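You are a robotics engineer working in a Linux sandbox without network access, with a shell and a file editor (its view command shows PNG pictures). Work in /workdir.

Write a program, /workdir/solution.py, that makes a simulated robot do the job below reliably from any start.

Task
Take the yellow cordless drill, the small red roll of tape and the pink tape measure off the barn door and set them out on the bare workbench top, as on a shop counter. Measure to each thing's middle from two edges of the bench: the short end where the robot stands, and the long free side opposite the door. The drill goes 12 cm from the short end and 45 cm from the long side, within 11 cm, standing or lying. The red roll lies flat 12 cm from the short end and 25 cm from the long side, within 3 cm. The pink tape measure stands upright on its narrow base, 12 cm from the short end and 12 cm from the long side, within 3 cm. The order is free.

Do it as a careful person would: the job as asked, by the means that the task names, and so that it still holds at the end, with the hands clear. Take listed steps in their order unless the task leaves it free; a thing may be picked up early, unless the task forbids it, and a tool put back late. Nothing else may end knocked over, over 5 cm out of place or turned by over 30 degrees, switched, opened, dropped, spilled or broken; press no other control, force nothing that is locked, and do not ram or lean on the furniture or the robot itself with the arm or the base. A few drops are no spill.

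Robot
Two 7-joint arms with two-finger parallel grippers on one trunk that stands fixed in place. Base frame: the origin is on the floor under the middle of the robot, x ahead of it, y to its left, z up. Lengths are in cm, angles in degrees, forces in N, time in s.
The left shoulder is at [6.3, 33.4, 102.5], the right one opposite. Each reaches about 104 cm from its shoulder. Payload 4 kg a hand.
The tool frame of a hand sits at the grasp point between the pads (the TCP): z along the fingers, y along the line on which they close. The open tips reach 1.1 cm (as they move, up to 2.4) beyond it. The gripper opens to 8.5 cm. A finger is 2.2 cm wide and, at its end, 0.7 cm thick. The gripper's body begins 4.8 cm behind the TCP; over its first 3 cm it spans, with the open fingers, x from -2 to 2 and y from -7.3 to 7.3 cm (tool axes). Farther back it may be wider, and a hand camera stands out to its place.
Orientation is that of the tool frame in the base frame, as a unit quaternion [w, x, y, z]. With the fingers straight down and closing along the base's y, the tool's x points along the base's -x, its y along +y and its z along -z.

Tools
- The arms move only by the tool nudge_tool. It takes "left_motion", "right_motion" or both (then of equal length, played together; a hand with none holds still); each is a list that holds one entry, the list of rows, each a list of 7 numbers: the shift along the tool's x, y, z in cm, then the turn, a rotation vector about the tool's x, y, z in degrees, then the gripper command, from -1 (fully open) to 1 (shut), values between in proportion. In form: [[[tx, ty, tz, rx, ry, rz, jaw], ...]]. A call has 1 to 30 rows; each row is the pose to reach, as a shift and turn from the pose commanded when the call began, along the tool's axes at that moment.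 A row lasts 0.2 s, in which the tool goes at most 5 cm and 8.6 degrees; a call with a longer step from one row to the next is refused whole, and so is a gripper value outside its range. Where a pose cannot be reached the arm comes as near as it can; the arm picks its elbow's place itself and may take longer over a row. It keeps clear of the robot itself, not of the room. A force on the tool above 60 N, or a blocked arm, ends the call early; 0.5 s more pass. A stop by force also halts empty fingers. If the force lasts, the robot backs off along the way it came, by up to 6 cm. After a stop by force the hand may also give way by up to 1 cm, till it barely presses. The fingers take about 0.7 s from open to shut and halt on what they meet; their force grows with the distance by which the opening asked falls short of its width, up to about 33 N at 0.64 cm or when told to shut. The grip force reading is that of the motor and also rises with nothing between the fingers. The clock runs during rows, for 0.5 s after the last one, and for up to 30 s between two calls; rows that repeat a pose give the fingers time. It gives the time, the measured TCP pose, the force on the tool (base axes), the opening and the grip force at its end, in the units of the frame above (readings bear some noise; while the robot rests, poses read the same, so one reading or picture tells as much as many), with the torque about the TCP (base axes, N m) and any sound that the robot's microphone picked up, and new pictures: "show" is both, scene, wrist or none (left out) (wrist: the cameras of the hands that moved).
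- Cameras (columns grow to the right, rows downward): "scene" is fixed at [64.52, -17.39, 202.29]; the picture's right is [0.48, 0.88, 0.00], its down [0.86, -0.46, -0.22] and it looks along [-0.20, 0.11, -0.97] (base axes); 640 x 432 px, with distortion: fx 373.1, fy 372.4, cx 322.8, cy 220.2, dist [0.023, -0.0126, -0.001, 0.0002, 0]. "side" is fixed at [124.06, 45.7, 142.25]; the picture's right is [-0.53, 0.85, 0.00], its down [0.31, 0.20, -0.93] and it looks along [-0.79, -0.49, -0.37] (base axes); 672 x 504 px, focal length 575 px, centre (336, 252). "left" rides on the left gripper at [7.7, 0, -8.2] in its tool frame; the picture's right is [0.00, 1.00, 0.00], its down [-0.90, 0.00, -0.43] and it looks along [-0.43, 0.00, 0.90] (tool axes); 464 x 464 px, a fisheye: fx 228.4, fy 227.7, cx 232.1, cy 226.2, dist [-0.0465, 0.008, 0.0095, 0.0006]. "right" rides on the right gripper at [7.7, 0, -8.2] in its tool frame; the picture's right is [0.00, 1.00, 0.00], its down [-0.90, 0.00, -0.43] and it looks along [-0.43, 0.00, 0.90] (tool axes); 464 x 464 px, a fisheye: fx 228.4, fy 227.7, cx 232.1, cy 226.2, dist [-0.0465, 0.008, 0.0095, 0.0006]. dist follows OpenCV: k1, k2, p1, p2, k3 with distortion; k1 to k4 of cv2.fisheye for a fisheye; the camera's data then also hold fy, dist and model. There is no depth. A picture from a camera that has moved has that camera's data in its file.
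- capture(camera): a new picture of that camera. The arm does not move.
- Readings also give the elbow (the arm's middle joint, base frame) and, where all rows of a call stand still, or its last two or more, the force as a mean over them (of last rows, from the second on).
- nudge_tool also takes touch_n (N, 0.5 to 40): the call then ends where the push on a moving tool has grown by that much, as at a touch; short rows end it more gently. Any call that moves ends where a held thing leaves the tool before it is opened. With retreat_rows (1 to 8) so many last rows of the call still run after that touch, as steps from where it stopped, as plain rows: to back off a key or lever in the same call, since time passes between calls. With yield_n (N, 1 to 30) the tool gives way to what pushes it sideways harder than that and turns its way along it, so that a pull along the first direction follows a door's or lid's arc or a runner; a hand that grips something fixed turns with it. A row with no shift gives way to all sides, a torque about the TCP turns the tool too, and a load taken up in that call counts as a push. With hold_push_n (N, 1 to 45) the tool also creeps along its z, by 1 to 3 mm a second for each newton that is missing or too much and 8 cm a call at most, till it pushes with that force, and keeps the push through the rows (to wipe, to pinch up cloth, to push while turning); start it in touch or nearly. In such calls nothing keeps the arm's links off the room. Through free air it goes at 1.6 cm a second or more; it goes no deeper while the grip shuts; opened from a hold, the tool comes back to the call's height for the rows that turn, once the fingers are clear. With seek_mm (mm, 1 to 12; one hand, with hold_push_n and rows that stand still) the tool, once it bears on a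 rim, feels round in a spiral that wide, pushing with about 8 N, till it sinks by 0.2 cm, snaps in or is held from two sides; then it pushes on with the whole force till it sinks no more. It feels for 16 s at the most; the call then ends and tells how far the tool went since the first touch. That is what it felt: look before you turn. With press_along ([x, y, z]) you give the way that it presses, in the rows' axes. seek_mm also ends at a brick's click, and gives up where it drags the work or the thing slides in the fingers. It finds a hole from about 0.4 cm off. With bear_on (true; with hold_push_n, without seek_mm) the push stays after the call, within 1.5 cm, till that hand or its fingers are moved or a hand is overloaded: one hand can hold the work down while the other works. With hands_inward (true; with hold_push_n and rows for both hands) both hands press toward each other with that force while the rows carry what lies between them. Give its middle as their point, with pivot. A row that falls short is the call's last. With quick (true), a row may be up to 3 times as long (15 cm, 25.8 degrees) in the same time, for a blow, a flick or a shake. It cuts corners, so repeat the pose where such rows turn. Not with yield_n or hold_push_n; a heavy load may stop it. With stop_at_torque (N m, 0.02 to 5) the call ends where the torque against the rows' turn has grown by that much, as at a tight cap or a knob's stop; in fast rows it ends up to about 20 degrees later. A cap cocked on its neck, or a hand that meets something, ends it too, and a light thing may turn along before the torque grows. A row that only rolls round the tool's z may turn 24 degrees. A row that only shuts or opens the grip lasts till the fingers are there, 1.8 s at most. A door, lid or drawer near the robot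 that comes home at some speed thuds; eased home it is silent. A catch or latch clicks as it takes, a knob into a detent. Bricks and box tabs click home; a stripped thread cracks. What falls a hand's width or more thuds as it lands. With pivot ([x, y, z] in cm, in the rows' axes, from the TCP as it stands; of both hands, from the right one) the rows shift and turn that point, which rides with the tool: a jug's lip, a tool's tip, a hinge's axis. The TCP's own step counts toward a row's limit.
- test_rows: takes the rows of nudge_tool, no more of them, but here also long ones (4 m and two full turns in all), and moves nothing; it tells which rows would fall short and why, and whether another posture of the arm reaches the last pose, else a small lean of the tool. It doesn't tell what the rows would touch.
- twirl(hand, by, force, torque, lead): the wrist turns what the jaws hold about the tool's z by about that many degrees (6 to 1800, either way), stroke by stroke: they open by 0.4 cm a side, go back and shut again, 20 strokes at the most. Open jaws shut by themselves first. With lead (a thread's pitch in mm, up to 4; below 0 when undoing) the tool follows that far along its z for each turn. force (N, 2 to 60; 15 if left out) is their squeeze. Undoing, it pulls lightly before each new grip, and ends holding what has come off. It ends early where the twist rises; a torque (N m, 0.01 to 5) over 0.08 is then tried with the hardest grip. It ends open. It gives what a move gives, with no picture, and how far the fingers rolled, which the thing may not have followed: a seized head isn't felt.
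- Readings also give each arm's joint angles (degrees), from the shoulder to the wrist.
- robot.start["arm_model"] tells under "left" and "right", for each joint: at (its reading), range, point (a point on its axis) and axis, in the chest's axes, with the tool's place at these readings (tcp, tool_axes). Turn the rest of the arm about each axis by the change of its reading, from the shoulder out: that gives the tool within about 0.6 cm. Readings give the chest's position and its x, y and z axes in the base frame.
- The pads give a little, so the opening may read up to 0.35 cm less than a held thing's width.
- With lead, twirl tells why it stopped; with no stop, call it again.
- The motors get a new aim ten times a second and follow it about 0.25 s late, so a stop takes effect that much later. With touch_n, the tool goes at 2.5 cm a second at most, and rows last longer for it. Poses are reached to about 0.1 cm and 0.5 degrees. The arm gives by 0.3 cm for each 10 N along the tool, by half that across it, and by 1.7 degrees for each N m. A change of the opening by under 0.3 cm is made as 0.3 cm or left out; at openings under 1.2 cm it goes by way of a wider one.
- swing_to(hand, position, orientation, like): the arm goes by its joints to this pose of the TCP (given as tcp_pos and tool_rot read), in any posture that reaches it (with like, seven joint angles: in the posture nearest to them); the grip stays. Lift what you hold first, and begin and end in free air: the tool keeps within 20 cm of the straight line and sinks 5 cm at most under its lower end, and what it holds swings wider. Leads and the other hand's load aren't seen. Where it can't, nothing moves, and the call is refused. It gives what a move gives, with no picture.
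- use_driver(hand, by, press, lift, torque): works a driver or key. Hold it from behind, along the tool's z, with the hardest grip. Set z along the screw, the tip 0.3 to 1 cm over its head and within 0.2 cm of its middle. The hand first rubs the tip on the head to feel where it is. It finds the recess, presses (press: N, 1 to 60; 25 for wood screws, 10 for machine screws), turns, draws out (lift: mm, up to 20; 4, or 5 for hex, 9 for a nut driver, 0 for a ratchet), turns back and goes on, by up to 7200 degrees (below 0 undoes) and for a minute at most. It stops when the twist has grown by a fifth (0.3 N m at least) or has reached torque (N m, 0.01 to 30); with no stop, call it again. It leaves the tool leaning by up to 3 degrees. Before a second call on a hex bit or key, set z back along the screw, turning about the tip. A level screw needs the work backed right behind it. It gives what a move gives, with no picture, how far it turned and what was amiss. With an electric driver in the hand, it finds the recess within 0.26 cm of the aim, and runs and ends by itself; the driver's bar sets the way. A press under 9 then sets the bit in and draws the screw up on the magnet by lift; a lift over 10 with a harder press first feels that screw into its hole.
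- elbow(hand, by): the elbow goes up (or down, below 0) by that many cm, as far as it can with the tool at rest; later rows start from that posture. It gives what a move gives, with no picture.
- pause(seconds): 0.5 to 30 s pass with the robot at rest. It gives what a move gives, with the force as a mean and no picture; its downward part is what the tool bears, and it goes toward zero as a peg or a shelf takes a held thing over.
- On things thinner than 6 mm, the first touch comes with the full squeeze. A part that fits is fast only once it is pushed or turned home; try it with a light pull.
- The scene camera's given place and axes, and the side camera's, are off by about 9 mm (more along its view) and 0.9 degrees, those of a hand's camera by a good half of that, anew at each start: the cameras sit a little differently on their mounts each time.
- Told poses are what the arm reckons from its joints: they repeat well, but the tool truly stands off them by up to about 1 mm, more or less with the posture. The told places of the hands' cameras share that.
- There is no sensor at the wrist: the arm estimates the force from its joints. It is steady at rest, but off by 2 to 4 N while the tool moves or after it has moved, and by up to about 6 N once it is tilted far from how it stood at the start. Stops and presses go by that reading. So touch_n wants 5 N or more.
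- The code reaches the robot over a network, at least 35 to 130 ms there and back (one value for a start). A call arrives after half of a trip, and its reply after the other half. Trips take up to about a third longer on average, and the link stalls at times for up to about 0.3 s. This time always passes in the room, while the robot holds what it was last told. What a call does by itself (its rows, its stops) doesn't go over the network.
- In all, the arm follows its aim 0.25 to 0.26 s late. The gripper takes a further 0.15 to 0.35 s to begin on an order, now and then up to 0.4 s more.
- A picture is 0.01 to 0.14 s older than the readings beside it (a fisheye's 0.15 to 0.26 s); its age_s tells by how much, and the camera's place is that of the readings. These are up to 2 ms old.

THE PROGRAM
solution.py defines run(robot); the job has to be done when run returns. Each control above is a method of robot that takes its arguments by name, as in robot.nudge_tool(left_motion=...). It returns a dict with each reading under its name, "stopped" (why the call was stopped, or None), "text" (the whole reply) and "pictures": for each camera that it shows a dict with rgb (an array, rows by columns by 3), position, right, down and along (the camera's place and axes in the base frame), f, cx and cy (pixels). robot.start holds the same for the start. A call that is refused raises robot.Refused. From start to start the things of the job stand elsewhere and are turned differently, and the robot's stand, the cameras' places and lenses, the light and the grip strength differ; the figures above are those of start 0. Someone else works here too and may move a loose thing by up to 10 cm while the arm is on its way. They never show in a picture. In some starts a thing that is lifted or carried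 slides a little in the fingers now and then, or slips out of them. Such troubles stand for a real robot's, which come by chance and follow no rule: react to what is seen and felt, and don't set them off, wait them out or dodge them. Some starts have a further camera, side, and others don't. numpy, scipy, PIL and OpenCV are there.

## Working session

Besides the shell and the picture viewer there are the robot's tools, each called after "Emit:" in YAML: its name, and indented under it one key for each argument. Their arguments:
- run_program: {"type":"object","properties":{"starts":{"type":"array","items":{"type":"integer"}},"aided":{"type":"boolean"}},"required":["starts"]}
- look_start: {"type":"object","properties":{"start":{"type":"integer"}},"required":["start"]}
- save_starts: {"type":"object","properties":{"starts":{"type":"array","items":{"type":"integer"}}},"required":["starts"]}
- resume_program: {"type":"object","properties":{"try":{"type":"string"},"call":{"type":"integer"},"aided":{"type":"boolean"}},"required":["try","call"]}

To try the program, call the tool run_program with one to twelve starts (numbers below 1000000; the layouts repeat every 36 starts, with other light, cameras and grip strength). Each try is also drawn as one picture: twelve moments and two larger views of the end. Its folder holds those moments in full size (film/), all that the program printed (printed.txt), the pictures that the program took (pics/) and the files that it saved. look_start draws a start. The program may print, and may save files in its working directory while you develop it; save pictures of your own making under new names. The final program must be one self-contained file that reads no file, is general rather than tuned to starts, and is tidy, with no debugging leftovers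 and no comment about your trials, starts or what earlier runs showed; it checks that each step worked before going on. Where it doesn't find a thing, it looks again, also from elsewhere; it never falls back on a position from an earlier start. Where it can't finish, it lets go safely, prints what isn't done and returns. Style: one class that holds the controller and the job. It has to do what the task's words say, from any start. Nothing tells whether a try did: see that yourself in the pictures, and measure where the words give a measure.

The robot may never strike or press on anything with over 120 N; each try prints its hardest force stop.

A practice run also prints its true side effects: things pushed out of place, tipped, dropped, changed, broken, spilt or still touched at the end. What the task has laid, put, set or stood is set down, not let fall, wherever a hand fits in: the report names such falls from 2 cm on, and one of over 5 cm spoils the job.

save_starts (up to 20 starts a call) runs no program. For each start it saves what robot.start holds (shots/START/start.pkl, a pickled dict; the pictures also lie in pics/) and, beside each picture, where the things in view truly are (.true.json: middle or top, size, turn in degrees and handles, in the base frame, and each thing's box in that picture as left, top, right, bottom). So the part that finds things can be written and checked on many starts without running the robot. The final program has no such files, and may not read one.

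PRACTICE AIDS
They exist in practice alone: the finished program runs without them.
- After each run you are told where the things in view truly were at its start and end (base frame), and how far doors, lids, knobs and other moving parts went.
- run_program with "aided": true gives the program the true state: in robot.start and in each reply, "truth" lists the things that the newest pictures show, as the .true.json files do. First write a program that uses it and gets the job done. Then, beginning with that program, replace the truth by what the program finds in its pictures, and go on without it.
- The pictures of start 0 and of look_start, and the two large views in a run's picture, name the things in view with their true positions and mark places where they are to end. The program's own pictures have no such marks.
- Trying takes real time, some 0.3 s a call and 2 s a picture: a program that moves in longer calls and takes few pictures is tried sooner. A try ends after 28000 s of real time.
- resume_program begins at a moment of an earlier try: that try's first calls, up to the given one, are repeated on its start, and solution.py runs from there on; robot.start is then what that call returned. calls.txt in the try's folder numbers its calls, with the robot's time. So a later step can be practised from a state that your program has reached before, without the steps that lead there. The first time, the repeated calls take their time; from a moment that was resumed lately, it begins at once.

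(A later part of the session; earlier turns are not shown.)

View /workdir/tmp/scene0.png

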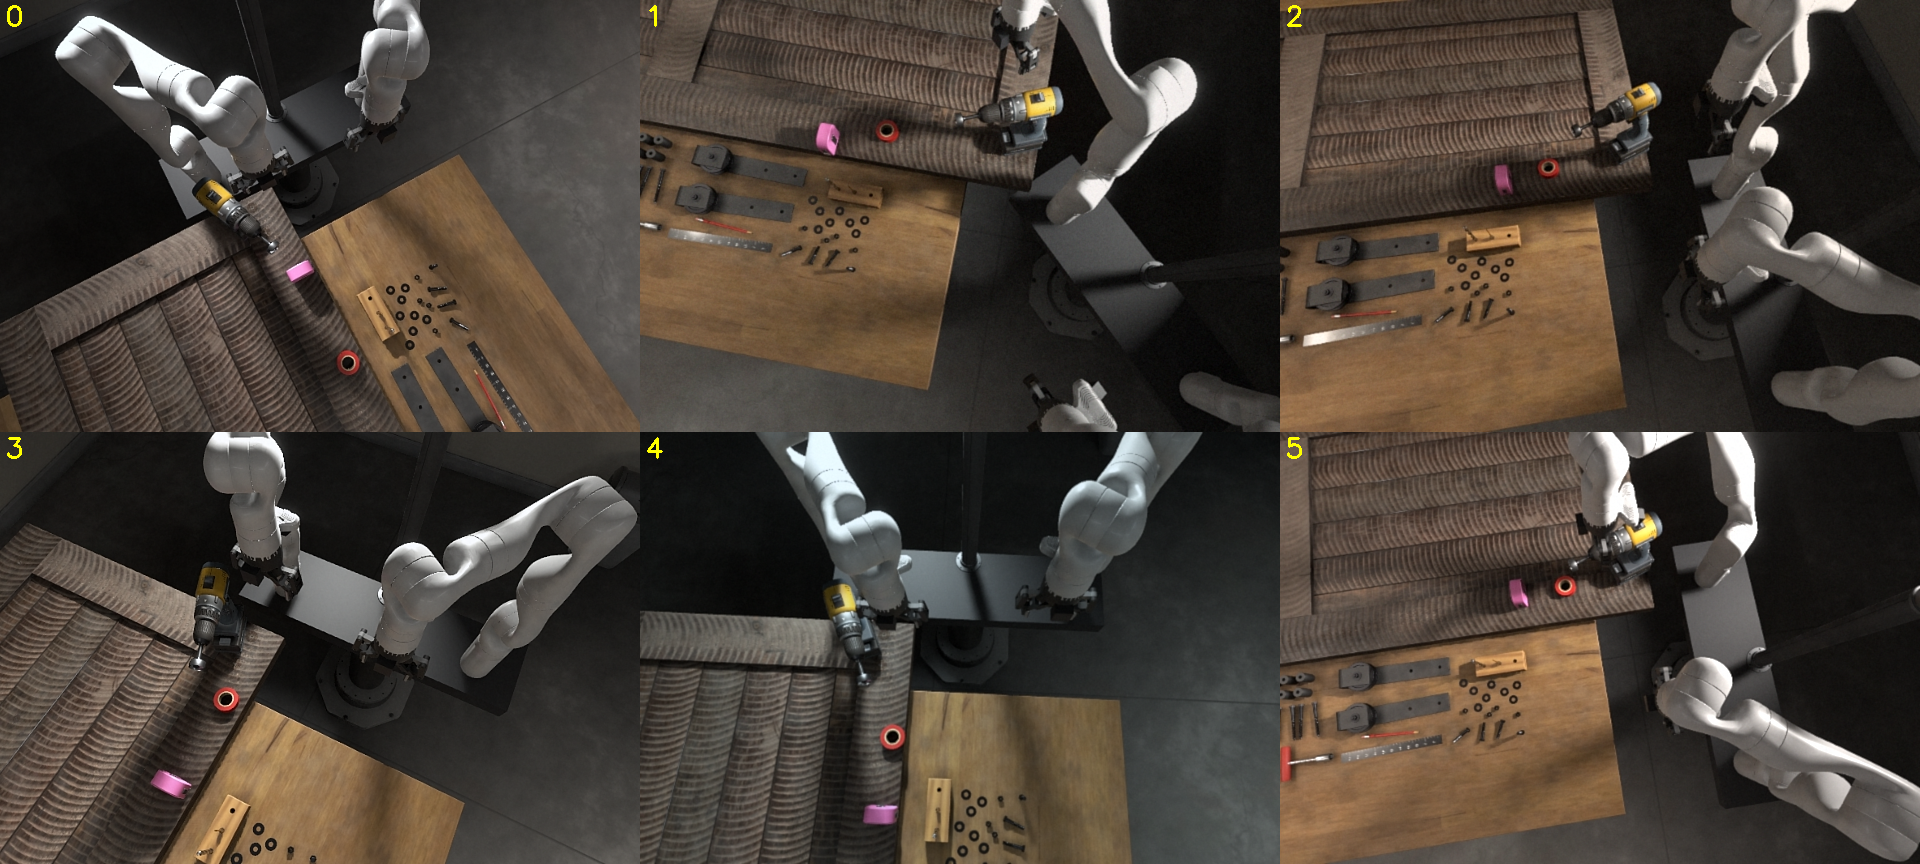

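View /workdir/tmp/scene1.png

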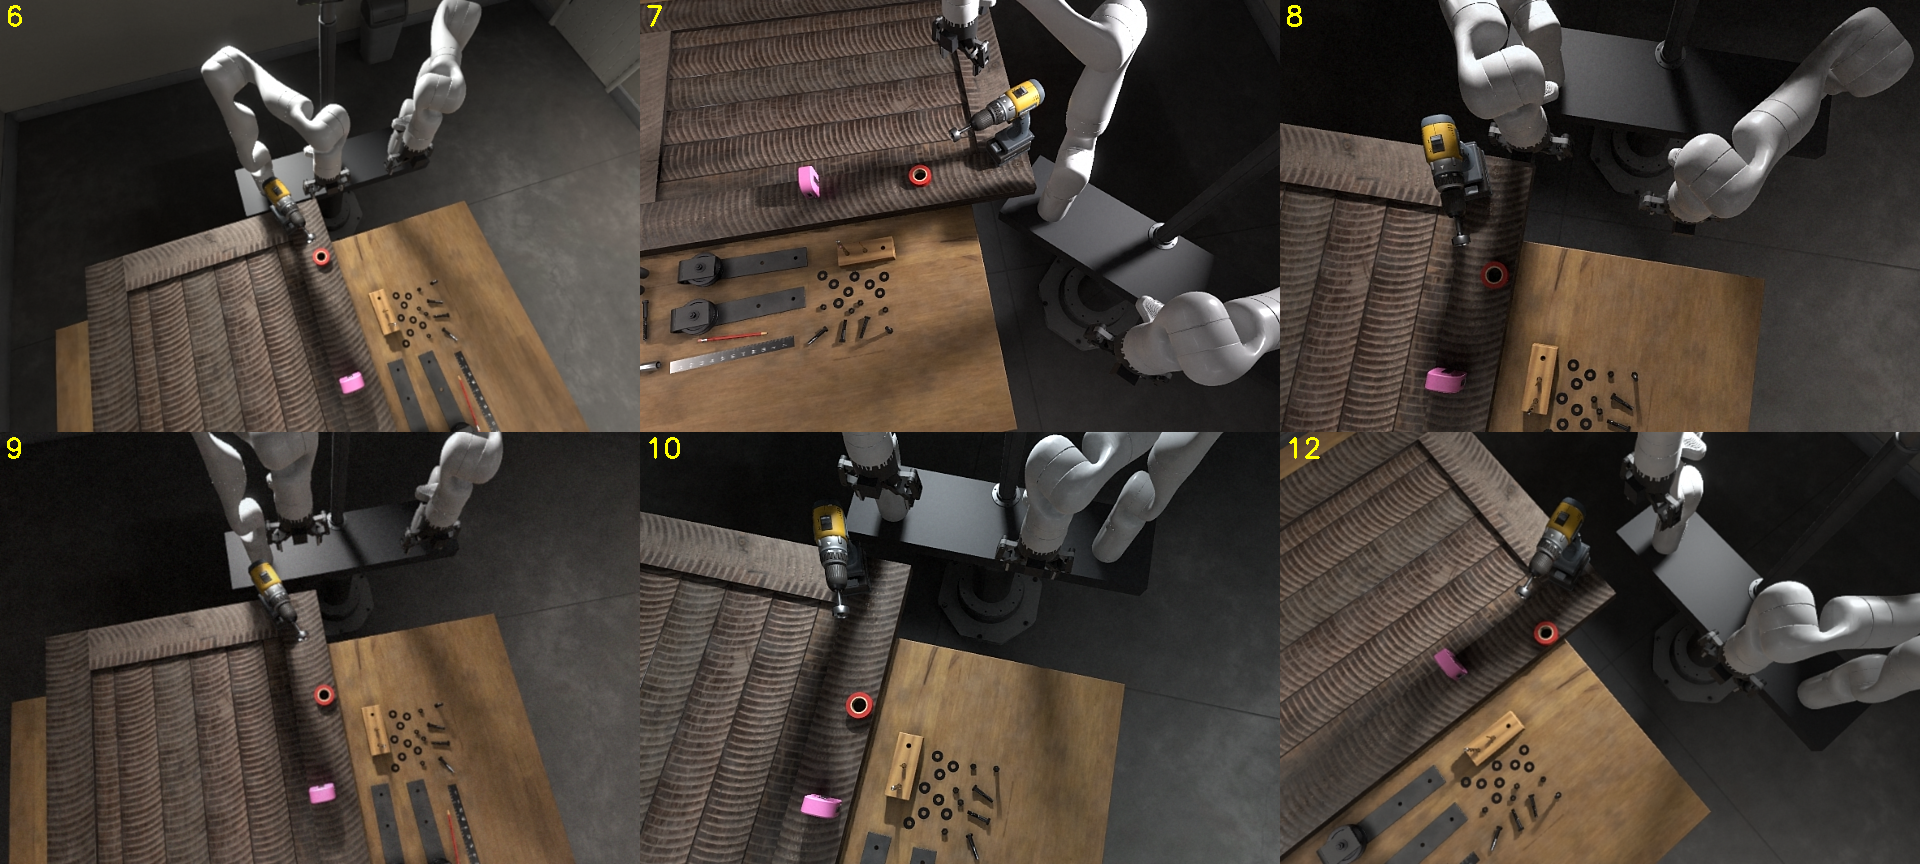

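View /workdir/tmp/scene2.png

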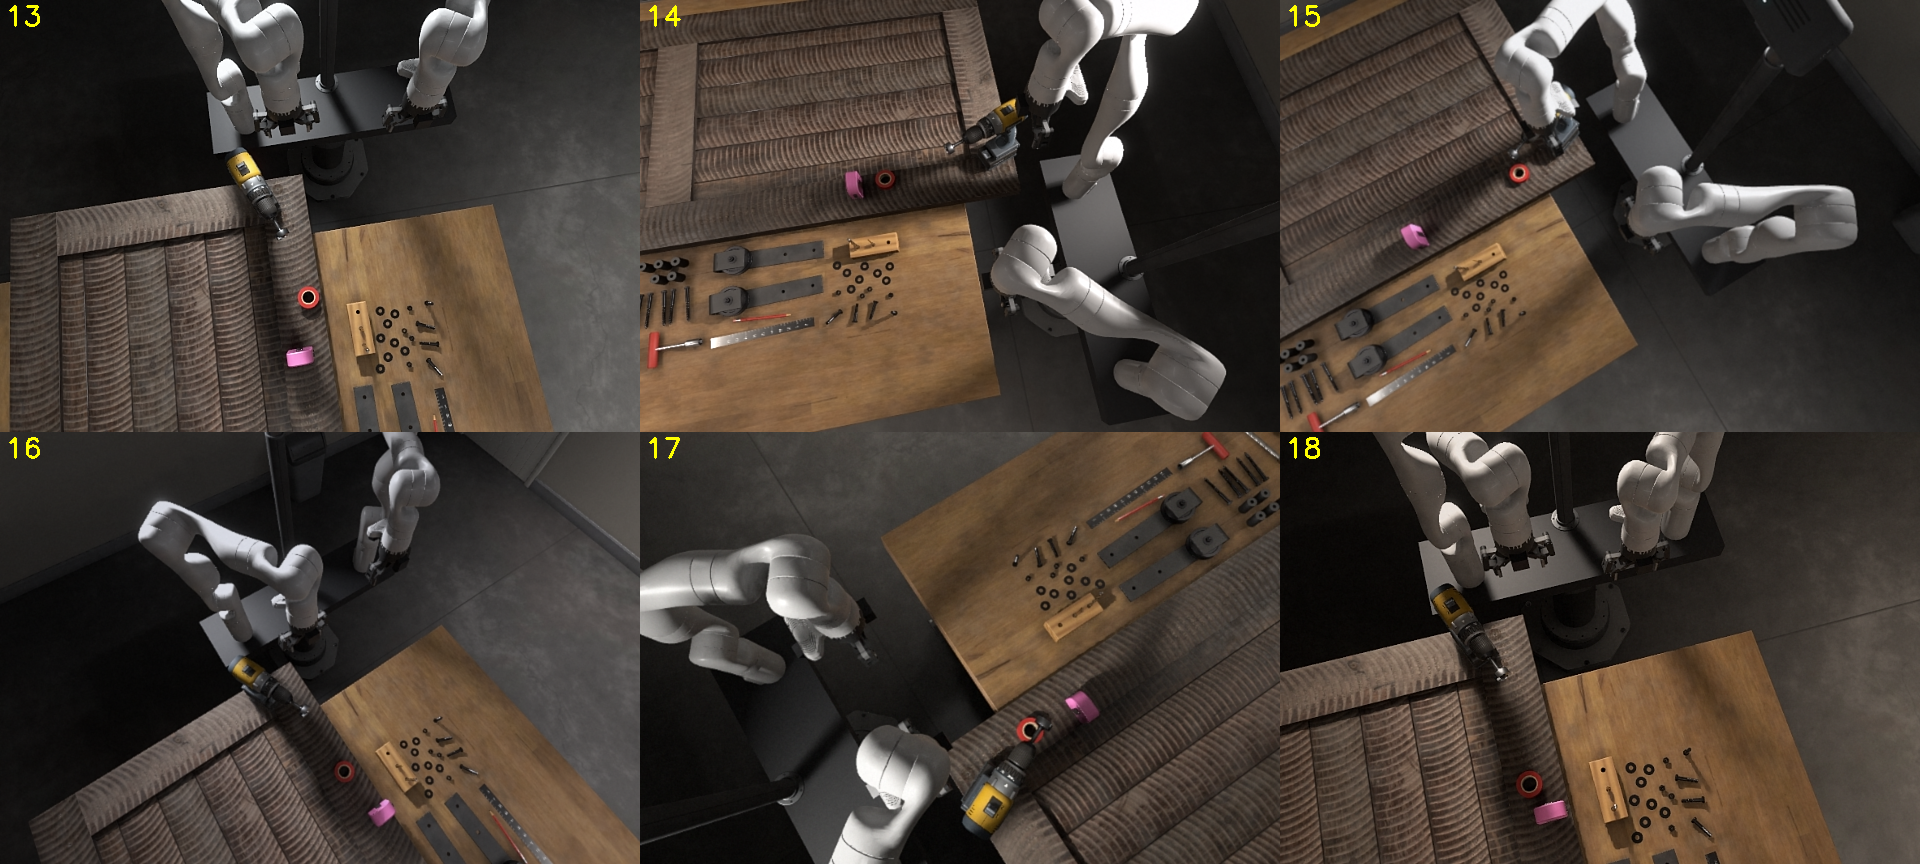

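View /workdir/tmp/scene3.png

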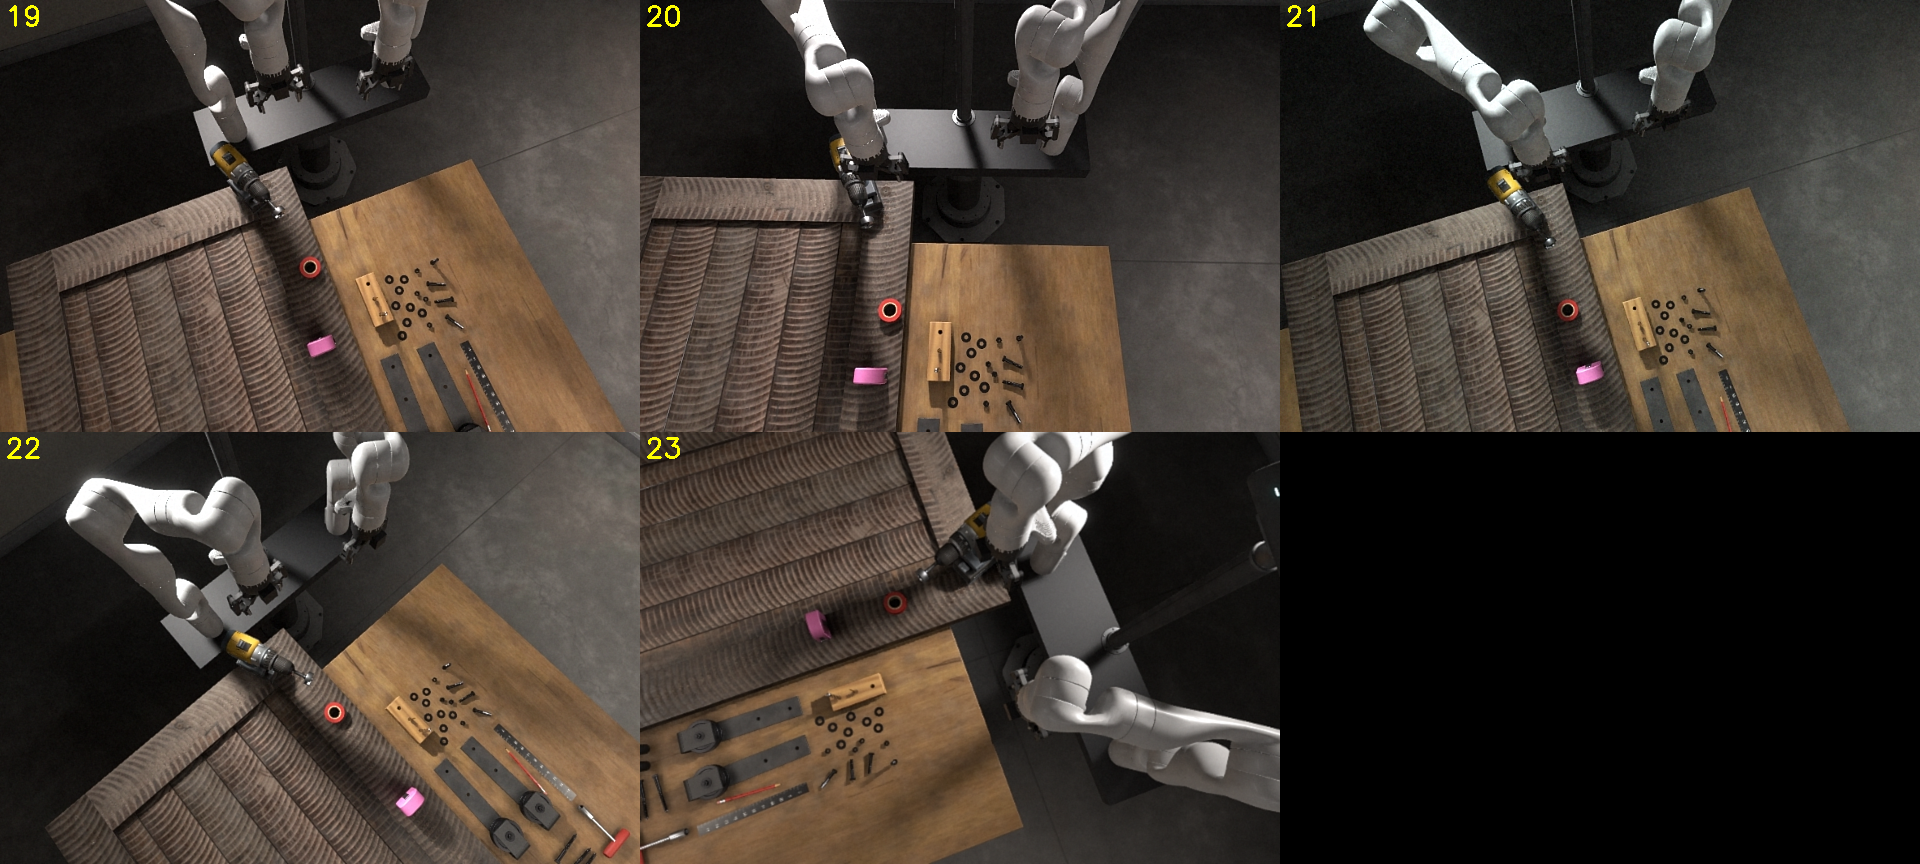

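```bash
cd /workdir; python3 -c "
import pickle,json,glob,os
for i in range(24):
    if not os.path.exists(f'shots/{i}'): continue
    T={}
    for f in glob.glob(f'shots/{i}/pics/*.true.json'):
        for t in json.load(open(f))['things']: T[t['name']]=t
    print(i,T.get('workbench top'))
"
```

```text
0 None
1 {'name': 'workbench top', 'top': [116.3, -101.5, 86.0], 'size': [58.0, 188.0], 'yaw': 45.0}
2 None
3 None
4 {'name': 'workbench top', 'top': [139.0, 15.6, 86.0], 'size': [58.0, 188.0], 'yaw': 90.0}
5 {'name': 'workbench top', 'top': [144.0, 10.6, 86.0], 'size': [58.0, 188.0], 'yaw': 90.0}
6 None
7 {'name': 'workbench top', 'top': [112.8, -98.0, 86.0], 'size': [58.0, 188.0], 'yaw': 45.0}
8 {'name': 'workbench top', 'top': [149.0, 0.6, 86.0], 'size': [58.0, 188.0], 'yaw': 90.0}
9 {'name': 'workbench top', 'top': [144.0, 15.5, 86.0], 'size': [58.0, 188.0], 'yaw': 90.0}
10 None
12 None
13 {'name': 'workbench top', 'top': [149.0, 15.5, 86.0], 'size': [58.0, 188.0], 'yaw': 90.0}
14 {'name': 'workbench top', 'top': [144.0, 0.6, 86.0], 'size': [58.0, 188.0], 'yaw': 90.0}
15 {'name': 'workbench top', 'top': [144.0, 15.5, 86.0], 'size': [58.0, 188.0], 'yaw': 90.0}
16 None
17 {'name': 'workbench top', 'top': [149.0, 15.6, 86.0], 'size': [58.0, 188.0], 'yaw': 90.0}
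18 None
19 None
20 None
21 None
22 {'name': 'workbench top', 'top': [144.0, 15.5, 86.0], 'size': [58.0, 188.0], 'yaw': 90.0}
23 {'name': 'workbench top', 'top': [139.0, 10.6, 86.0], 'size': [58.0, 188.0], 'yaw': 90.0}
```

Emit:
look_start:
  start: 1

```text
time_s: 0.0
left_tcp_pos: [45.94, -1.52, 116.37]
left_tool_rot: [0.0, 0.0, 1.0, 0.0]
left_contact_force: [0.0, 0.0, 0.0]
left_torque: [0.0, 0.0, 0.0]
left_gripper_width: 8.53
left_grasp_force: 0.1
left_joint angles: [35.2, 33.7, -14.9, 39.2, 8.6, 107.8, 135.0]
left_elbow: [25.3, 20.11, 137.6]
right_tcp_pos: [6.46, -67.93, 116.36]
right_tool_rot: [0.0, 0.0, 1.0, 0.0]
right_contact_force: [0.0, 0.0, 0.0]
right_torque: [0.0, 0.0, 0.0]
right_gripper_width: 8.53
right_grasp_force: 0.0
right_joint angles: [-73.2, 4.7, 18.3, 80.2, -1.5, 95.4, -88.7]
right_elbow: [6.49, -36.59, 144.42]
chest position: [-0.01, -0.02, 102.48]
chest axes: [[1.0, -0.0002, 0.0], [0.0002, 1.0, 0.0], [0.0, 0.0, 1.0]]
pictures: runs/003_start1/pics/000_scene.png, runs/003_start1/pics/000_right.png, runs/003_start1/pics/000_left.png, runs/003_start1/pics/000_side.png
```

```bash
cd /workdir; python3 -c "
import pickle,os,cv2,numpy as np
ims=[]
for i in [0,1,5,15]:
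    s=pickle.load(open(f'shots/{i}/start.pkl','rb'))
    print({c:(p['rgb'].shape,p['f'],p.get('model'),p['position']) for c,p in s['pictures'].items()})
    row=[cv2.resize(s['pictures'][c]['rgb'],(w,464)) for c,w in (('side',618),('right',464),('left',464))]
    ims.append(np.hstack(row))
cv2.imwrite('tmp/a.png',np.vstack(ims[:2])[...,::-1])
cv2.imwrite('tmp/b.png',np.vstack(ims[2:])[...,::-1])
for i in range(24):
    if not os.path.exists(f'shots/{i}'): continue
    s=pickle.load(open(f'shots/{i}/start.pkl','rb'))
    print(i,[(c,p['rgb'].shape[:2],p['f'],p.get('model')) for c,p in s['pictures'].items()], s['right_tool_rot'], s['left_tool_rot'], s['right_joint angles'])
"
```

```text
{'scene': ((432, 640, 3), 373.1, 'radial', array([ 64.52, -17.39, 202.29])), 'right': ((464, 464, 3), 228.4, 'fisheye', array([ 26.32, -16.4 , 129.18])), 'left': ((464, 464, 3), 228.4, 'fisheye', array([ 28.27,  11.07, 126.93])), 'side': ((504, 672, 3), 574.7, None, array([124.06,  45.7 , 142.25]))}
{'scene': ((432, 640, 3), 400.7, 'radial', array([ 47.39, -27.8 , 201.6 ])), 'right': ((464, 464, 3), 228.4, 'fisheye', array([ -1.34, -67.98, 124.5 ])), 'left': ((464, 464, 3), 228.4, 'fisheye', array([ 38.26,  -1.56, 124.49])), 'side': ((504, 672, 3), 572.2, None, array([  59.79, -132.12,  142.03]))}
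{'scene': ((432, 640, 3), 361.2, 'radial', array([ 48.55,  10.37, 199.34])), 'right': ((464, 464, 3), 228.4, 'fisheye', array([ 36.99, -31.08, 124.45])), 'left': ((464, 464, 3), 228.4, 'fisheye', array([ 28.7 ,   9.59, 124.46])), 'side': ((504, 672, 3), 639.8, None, array([ 94.77,  68.94, 123.54]))}
{'scene': ((432, 640, 3), 345.0, 'radial', array([ 49.89,  21.57, 204.37])), 'right': ((464, 464, 3), 228.4, 'fisheye', array([ 34.11, -19.23, 124.5 ])), 'left': ((464, 464, 3), 228.4, 'fisheye', array([ 26.83,  14.99, 128.76])), 'side': ((504, 672, 3), 692.4, None, array([ 112.4 , -107.  ,  152.64]))}
0 [('scene', (432, 640), 373.1, 'radial'), ('right', (464, 464), 228.4, 'fisheye'), ('left', (464, 464), 228.4, 'fisheye'), ('side', (504, 672), 574.7, None)] [0.001, -0.001, 1.0, 0.0] [0.0, 0.0, 1.0, 0.0] [30.4, 2.6, -0.2, 73.6, 0.0, 103.7, 149.4]
1 [('scene', (432, 640), 400.7, 'radial'), ('right', (464, 464), 228.4, 'fisheye'), ('left', (464, 464), 228.4, 'fisheye'), ('side', (504, 672), 572.2, None)] [0.0, 0.0, 1.0, 0.0] [0.0, 0.0, 1.0, 0.0] [-73.2, 4.7, 18.3, 80.2, -1.5, 95.4, -88.7]
2 [('scene', (432, 640), 373.5, 'radial'), ('right', (464, 464), 228.4, 'fisheye'), ('left', (464, 464), 228.4, 'fisheye'), ('side', (504, 672), 559.8, None)] [0.0, -0.001, 1.0, 0.0] [0.001, 0.0, 1.0, -0.001] [80.3, -12.9, 42.1, 78.6, 9.2, 110.8, 144.4]
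3 [('scene', (432, 640), 412.9, 'radial'), ('right', (464, 464), 228.4, 'fisheye'), ('left', (464, 464), 228.4, 'fisheye'), ('side', (504, 672), 692.4, None)] [0.001, 0.0, 1.0, 0.0] [0.0, 0.0, 1.0, 0.0] [59.5, -2.7, 30.5, 79.4, 1.4, 102.8, 151.2]
4 [('scene', (432, 640), 398.7, 'radial'), ('right', (464, 464), 228.4, 'fisheye'), ('left', (464, 464), 228.4, 'fisheye'), ('side', (504, 672), 612.3, None)] [0.001, 0.0, 1.0, 0.0] [0.0, 0.0, 1.0, 0.0] [11.7, 3.5, -21.5, 81.6, 1.3, 95.1, 147.0]
5 [('scene', (432, 640), 361.2, 'radial'), ('right', (464, 464), 228.4, 'fisheye'), ('left', (464, 464), 228.4, 'fisheye'), ('side', (504, 672), 639.8, None)] [-0.001, 0.0, 1.0, 0.0] [-0.001, 0.0, 1.0, 0.0] [-44.1, 25.2, -78.2, 72.1, 25.1, 101.4, 152.3]
6 [('scene', (432, 640), 294.2, 'radial'), ('right', (464, 464), 228.4, 'fisheye'), ('left', (464, 464), 228.4, 'fisheye'), ('side', (504, 672), 692.4, None)] [0.001, -0.002, 1.0, -0.001] [0.0, 0.0, 1.0, 0.0] [32.5, 5.0, -1.2, 79.7, 0.3, 95.3, 146.6]
7 [('scene', (432, 640), 426.3, 'radial'), ('right', (464, 464), 228.4, 'fisheye'), ('left', (464, 464), 228.4, 'fisheye'), ('side', (504, 672), 692.4, None)] [0.0, 0.0, 1.0, 0.0] [0.001, 0.0, 1.0, 0.0] [-72.0, 5.2, 19.3, 75.6, -1.7, 99.5, -89.1]
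8 [('scene', (432, 640), 486.7, 'radial'), ('right', (464, 464), 228.4, 'fisheye'), ('left', (464, 464), 228.4, 'fisheye'), ('side', (504, 672), 591.0, None)] [0.0, 0.0, 1.0, 0.0] [0.001, -0.002, 1.0, -0.001] [-50.9, 17.3, -86.6, 80.8, 17.4, 97.8, 146.8]
9 [('scene', (432, 640), 348.6, 'radial'), ('right', (464, 464), 228.4, 'fisheye'), ('left', (464, 464), 228.4, 'fisheye'), ('side', (504, 672), 467.5, None)] [0.001, 0.0, 1.0, 0.0] [0.001, -0.001, 1.0, 0.0] [26.7, 1.7, -1.3, 65.7, 0.0, 112.5, 152.0]
10 [('scene', (432, 640), 465.9, 'radial'), ('right', (464, 464), 228.4, 'fisheye'), ('left', (464, 464), 228.4, 'fisheye'), ('side', (504, 672), 692.4, None)] [-0.001, 0.001, 1.0, 0.0] [0.001, 0.001, 1.0, 0.0] [101.5, -10.9, 60.3, 76.1, 10.0, 109.2, 141.5]
12 [('scene', (432, 640), 419.5, 'radial'), ('right', (464, 464), 228.4, 'fisheye'), ('left', (464, 464), 228.4, 'fisheye'), ('side', (504, 672), 533.3, None)] [0.0, -0.001, 1.0, 0.0] [0.0, -0.001, 1.0, 0.0] [79.0, -11.7, 42.1, 74.8, 8.5, 113.7, 145.9]
13 [('scene', (432, 640), 357.7, 'radial'), ('right', (464, 464), 228.4, 'fisheye'), ('left', (464, 464), 228.4, 'fisheye'), ('side', (504, 672), 581.8, None)] [0.0, 0.0, 1.0, 0.0] [0.0, 0.001, 1.0, 0.0] [30.0, 2.6, -0.7, 74.1, 0.0, 103.3, 149.3]
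14 [('scene', (432, 640), 357.0, 'radial'), ('right', (464, 464), 228.4, 'fisheye'), ('left', (464, 464), 228.4, 'fisheye'), ('side', (504, 672), 566.4, None)] [0.0, -0.001, 1.0, 0.0] [0.0, -0.001, 1.0, 0.0] [86.5, -17.4, 57.5, 75.7, 15.9, 113.0, 156.2]
15 [('scene', (432, 640), 345.0, 'radial'), ('right', (464, 464), 228.4, 'fisheye'), ('left', (464, 464), 228.4, 'fisheye'), ('side', (504, 672), 692.4, None)] [0.0, 0.0, 1.0, 0.0] [0.0, 0.0, 1.0, 0.0] [-12.4, 13.7, -44.9, 73.2, 9.7, 96.8, 149.5]
16 [('scene', (432, 640), 305.6, 'radial'), ('right', (464, 464), 228.4, 'fisheye'), ('left', (464, 464), 228.4, 'fisheye'), ('side', (504, 672), 510.2, None)] [0.001, 0.0, 1.0, 0.0] [0.0, 0.0, 1.0, 0.0] [-25.4, 13.8, -58.3, 75.7, 11.8, 96.7, 149.3]
17 [('scene', (432, 640), 421.9, 'radial'), ('right', (464, 464), 228.4, 'fisheye'), ('left', (464, 464), 228.4, 'fisheye'), ('side', (504, 672), 597.0, None)] [0.001, -0.001, 1.0, 0.0] [0.0, 0.0, 1.0, 0.0] [11.8, 4.6, -23.0, 80.5, 1.9, 95.2, 145.5]
18 [('scene', (432, 640), 554.8, 'radial'), ('right', (464, 464), 228.4, 'fisheye'), ('left', (464, 464), 228.4, 'fisheye'), ('side', (504, 672), 573.8, None)] [0.0, -0.001, 1.0, 0.0] [0.0, 0.0, 1.0, 0.0] [29.8, 2.3, 0.2, 69.7, 0.0, 108.0, 150.5]
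19 [('scene', (432, 640), 353.4, 'radial'), ('right', (464, 464), 228.4, 'fisheye'), ('left', (464, 464), 228.4, 'fisheye'), ('side', (504, 672), 551.9, None)] [0.0, 0.0, 1.0, 0.0] [0.0, 0.0, 1.0, -0.001] [29.4, 1.8, -0.3, 73.2, 0.0, 105.0, 150.3]
20 [('scene', (432, 640), 383.7, 'radial'), ('right', (464, 464), 228.4, 'fisheye'), ('left', (464, 464), 228.4, 'fisheye'), ('side', (504, 672), 692.4, None)] [0.0, 0.0, 1.0, 0.0] [0.0, 0.0, 1.0, 0.0] [-5.8, 12.5, -35.6, 73.2, 7.3, 96.5, 151.6]
21 [('scene', (432, 640), 360.0, 'radial'), ('right', (464, 464), 228.4, 'fisheye'), ('left', (464, 464), 228.4, 'fisheye'), ('side', (504, 672), 497.6, None)] [0.0, 0.0, 1.0, 0.001] [0.0, 0.0, 1.0, 0.0] [-38.0, 15.0, -72.2, 77.9, 14.4, 97.1, 148.3]
22 [('scene', (432, 640), 348.9, 'radial'), ('right', (464, 464), 228.4, 'fisheye'), ('left', (464, 464), 228.4, 'fisheye'), ('side', (504, 672), 547.8, None)] [0.0, 0.0, 1.0, 0.0] [-0.001, 0.0, 1.0, 0.001] [28.7, 2.1, 0.6, 64.4, 0.0, 113.5, 152.0]
23 [('scene', (432, 640), 410.0, 'radial'), ('right', (464, 464), 228.4, 'fisheye'), ('left', (464, 464), 228.4, 'fisheye'), ('side', (504, 672), 555.6, None)] [0.0, 0.0, 1.0, 0.0] [0.0, 0.0, 1.0, 0.0] [34.4, -0.7, 7.3, 71.4, 0.1, 109.2, 153.0]
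```

View /workdir/tmp/a.png

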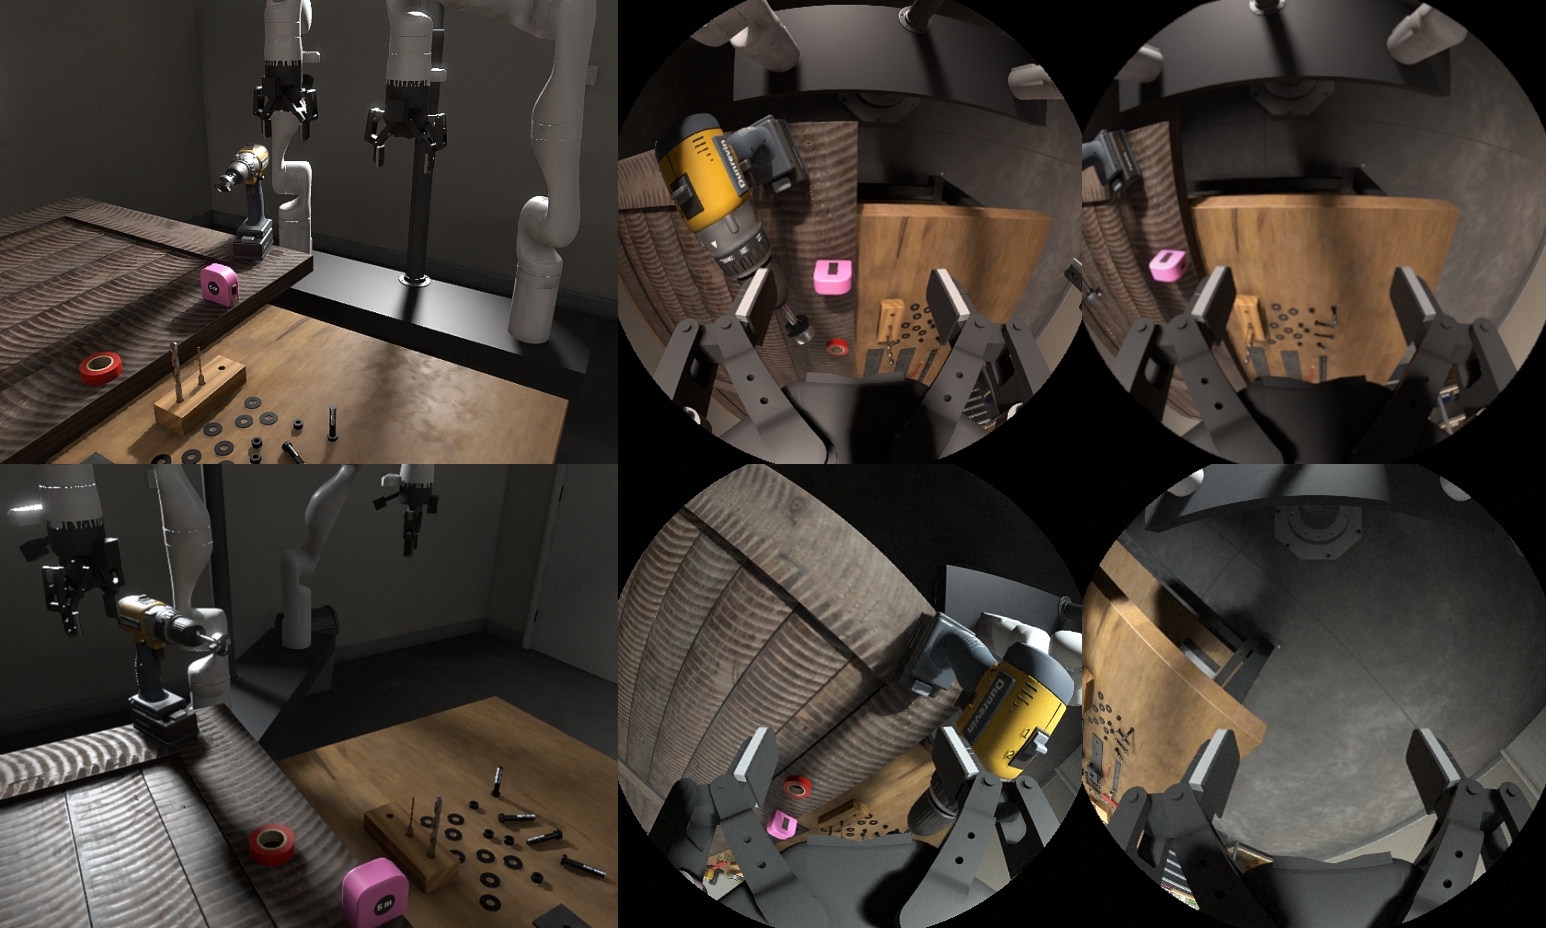

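View /workdir/runs/003_start1/pics/000_scene.png

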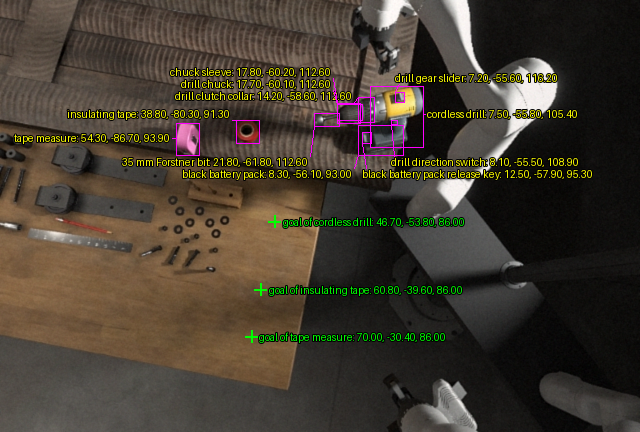

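```bash
cd /workdir; python3 -c "
import pickle,os,cv2,numpy as np
ims=[]
for i in [5,6,7,3,10,15]:
    s=pickle.load(open(f'shots/{i}/start.pkl','rb'))
    p=s['pictures']['side']
    import json
    T={t['name']:t for t in json.load(open(f'shots/{i}/pics/000_side.true.json'))['things']}
    b=T['cordless drill']['box']
    cx,cy=(b[0]+b[2])//2,(b[1]+b[3])//2+10
    im=cv2.getRectSubPix(p['rgb'],(220,220),(cx,cy))
    im=(255*(im/255.)**0.6).astype(np.uint8)
    ims.append(cv2.resize(im,(550,550),interpolation=cv2.INTER_CUBIC))
cv2.imwrite('tmp/a.png',np.vstack([np.hstack(ims[:3]),np.hstack(ims[3:])])[...,::-1])
"
```

```text
(no output)
```

View /workdir/tmp/a.png

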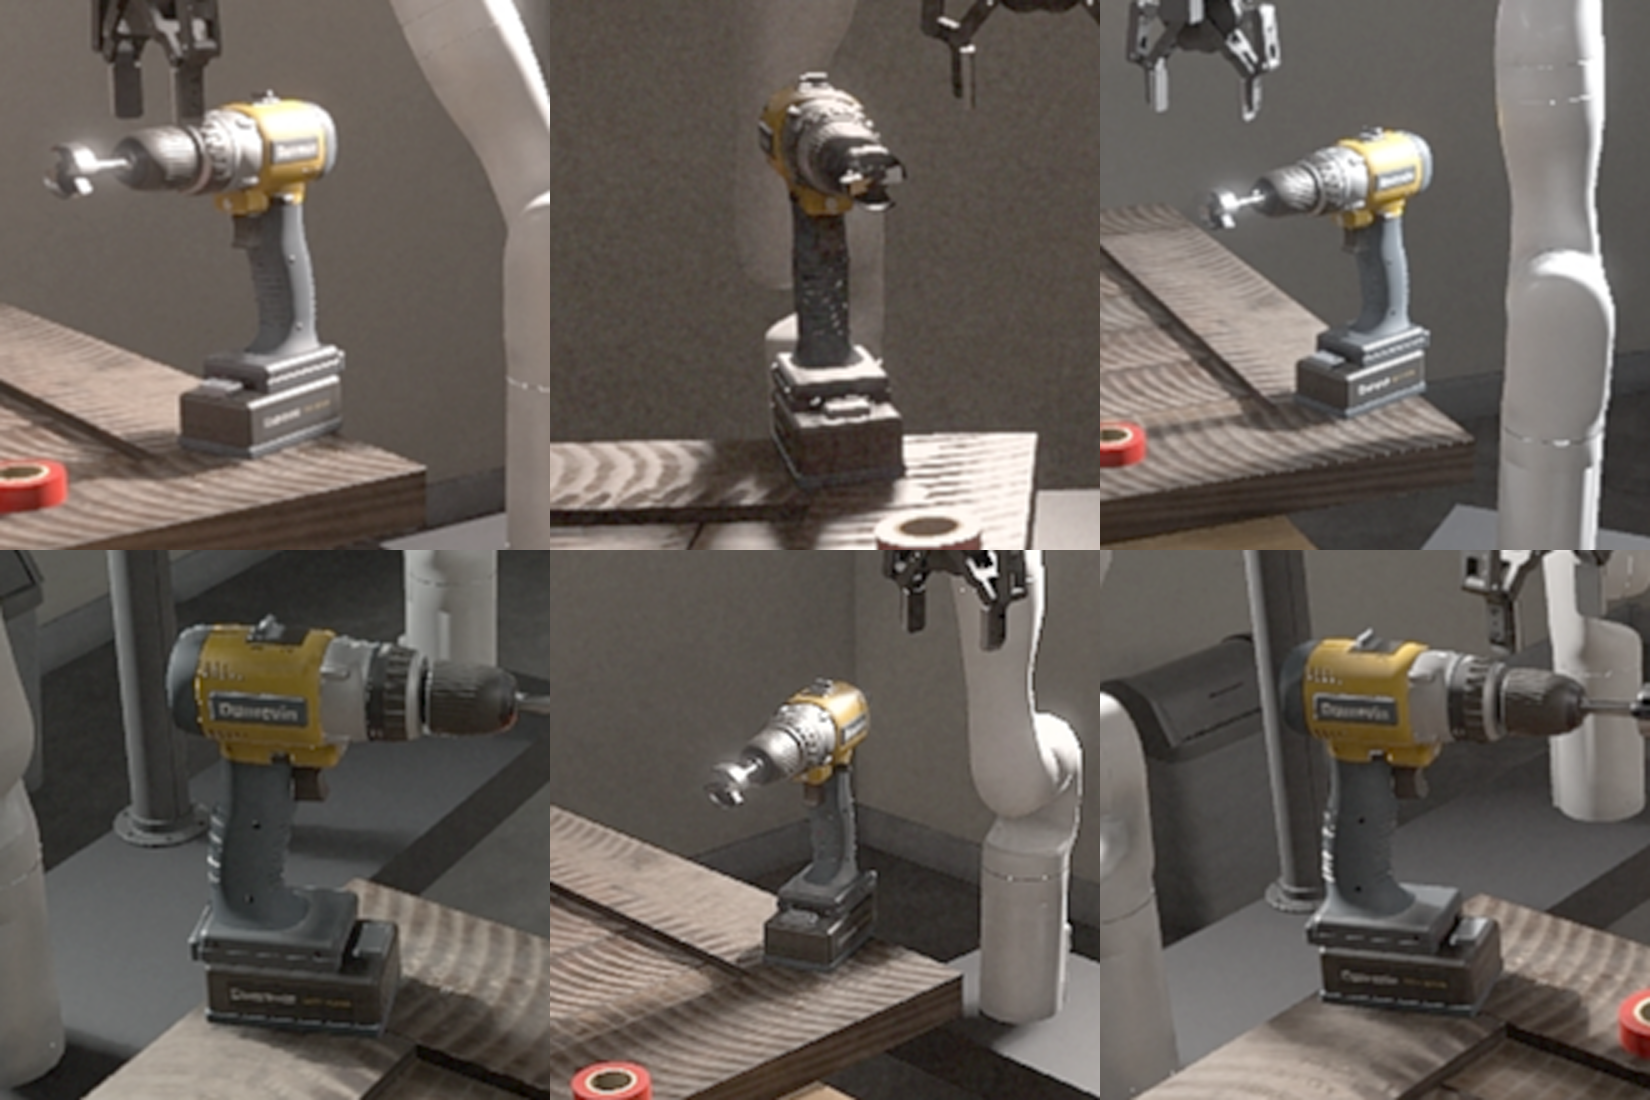

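```bash
cd /workdir; mkdir -p dev; cat > dev/lib.py <<'E'
import pickle,json,glob,os,cv2,numpy as np
def project(p,P):
    Q=(np.asarray(P,float)-p['position'])@np.array([p['right'],p['down'],p['along']]).T
    fy=p.get('fy',p['f'])
    if p.get('model')=='fisheye':
        r=np.hypot(Q[...,0],Q[...,1])+1e-9; th=np.arctan2(r,Q[...,2]); k=p['dist']; t2=th*th
        s=th*(1+t2*(k[0]+t2*(k[1]+t2*(k[2]+t2*k[3]))))/r
        x,y=Q[...,0]*s,Q[...,1]*s
    else:
        x,y=Q[...,0]/Q[...,2],Q[...,1]/Q[...,2]
        if 'dist' in p:
            k1,k2,p1,p2,k3=p['dist']; r2=np.minimum(x*x+y*y,2.5); g=1+r2*(k1+r2*(k2+r2*k3))
            x,y=x*g+2*p1*x*y+p2*(r2+2*x*x),y*g+p1*(r2+2*y*y)+2*p2*x*y
    return np.stack([p['f']*x+p['cx'],fy*y+p['cy']],-1)
def load(i):
    s=pickle.load(open(f'/workdir/shots/{i}/start.pkl','rb')); T={}
    for f in glob.glob(f'/workdir/shots/{i}/pics/*.true.json'):
        for t in json.load(open(f))['things']: T[t['name']]=t
    return s,T
def ids(): return sorted(int(d) for d in os.listdir('/workdir/shots'))
def bench(T):
    yaw=np.radians(T['tape measure']['yaw']-90); u=np.array([np.cos(yaw),np.sin(yaw)]); v=np.array([u[1],-u[0]])
    if 'workbench top' in T: c=np.array(T['workbench top']['top'][:2])-95*u-29.5*v
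    else: c=np.array(T['cordless drill']['centre'][:2])+14.27*u-74.15*v
    return c,u,v
E
python3 -c "
import sys; sys.path.insert(0,'dev')
from lib import *
out=[]
for i,z in ((14,90.4),(6,90.4),(14,86)):
    s,T=load(i); c,u,v=bench(T); p=s['pictures']['scene']
    U,V=np.meshgrid(np.arange(-35,75,.2),np.arange(-10,165,.2))
    P=np.concatenate([c+U[...,None]*u+V[...,None]*v,np.full(U.shape+(1,),z)],-1)
    m=project(p,P).astype(np.float32); im=cv2.remap(p['rgb'],m[...,0],m[...,1],cv2.INTER_CUBIC)
    for a in range(-30,75,10): cv2.putText(im,str(a),(int((a+35)*5)-8,12),0,.4,(255,255,0)); cv2.line(im,(int((a+35)*5),14),(int((a+35)*5),24),(255,255,0))
    for a in range(0,165,10): cv2.putText(im,str(a),(0,int((a+10)*5)+4),0,.4,(255,255,0)); cv2.line(im,(26,int((a+10)*5)),(36,int((a+10)*5)),(255,255,0))
    for g in ((0,0),(12,12),(12,25),(12,45)): cv2.drawMarker(im,(int((g[0]+35)*5),int((g[1]+10)*5)),(0,255,0))
    out.append(im)
cv2.imwrite('tmp/a.png',np.hstack(out)[...,::-1])
for i in ids():
    s,T=load(i); c,u,v=bench(T)
    print(i,c.round(1),[(round(float((T[n]['centre'][:2]-c)@u),1),round(float((T[n]['centre'][:2]-c)@v),1)) for n in ('cordless drill','insulating tape','tape measure')])
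"
```

```text
0 [44.  45.1] [(-14.3, 74.2), (38.4, 64.7), (9.6, 64.2)]
1 [ 70.  -13.5] [(-14.2, 74.1), (25.2, 69.3), (40.7, 62.9)]
2 [54.1 30.1] [(-14.3, 74.2), (12.4, 69.8), (25.7, 66.2)]
3 [49.  40.1] [(-14.3, 74.2), (3.7, 64.9), (27.1, 64.9)]
4 [44.  45.1] [(-14.3, 74.3), (13.5, 63.0), (32.2, 63.6)]
5 [49.  40.1] [(-14.3, 74.3), (7.4, 70.8), (21.6, 69.7)]
6 [44.  45.4] [(-14.3, 74.2), (5.3, 66.0), (48.0, 69.2)]
7 [ 66.5 -10. ] [(-14.3, 74.0), (13.2, 68.9), (43.5, 70.9)]
8 [54.  30.1] [(-14.2, 74.2), (9.0, 64.2), (33.3, 69.9)]
9 [49. 45.] [(-14.3, 74.1), (17.4, 64.0), (45.6, 69.7)]
10 [49.  40.1] [(-14.3, 74.2), (19.4, 63.6), (43.1, 65.4)]
12 [54.1 35.1] [(-14.3, 74.2), (3.2, 63.0), (27.5, 71.2)]
13 [54. 45.] [(-14.3, 74.1), (19.5, 63.9), (35.1, 68.3)]
14 [49.  30.1] [(-14.2, 74.2), (24.4, 70.7), (33.9, 69.3)]
15 [49. 45.] [(-14.3, 74.1), (5.3, 69.6), (44.2, 66.5)]
16 [54.  35.1] [(-14.3, 74.2), (22.5, 65.6), (37.9, 62.8)]
17 [54.  45.1] [(-14.2, 74.2), (3.3, 68.2), (16.8, 70.2)]
18 [49.1 40.1] [(-14.3, 74.2), (25.0, 68.2), (32.7, 64.5)]
19 [54.1 40.1] [(-14.3, 74.2), (15.5, 64.6), (37.2, 69.1)]
20 [49.1 45.1] [(-14.3, 74.2), (20.8, 63.8), (37.2, 66.7)]
21 [54.  40.1] [(-14.3, 74.2), (20.6, 69.6), (39.1, 67.9)]
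22 [49. 45.] [(-14.3, 74.1), (13.4, 66.5), (46.9, 67.4)]
23 [44.  40.1] [(-13.9, 74.3), (12.6, 70.2), (34.4, 70.1)]
```

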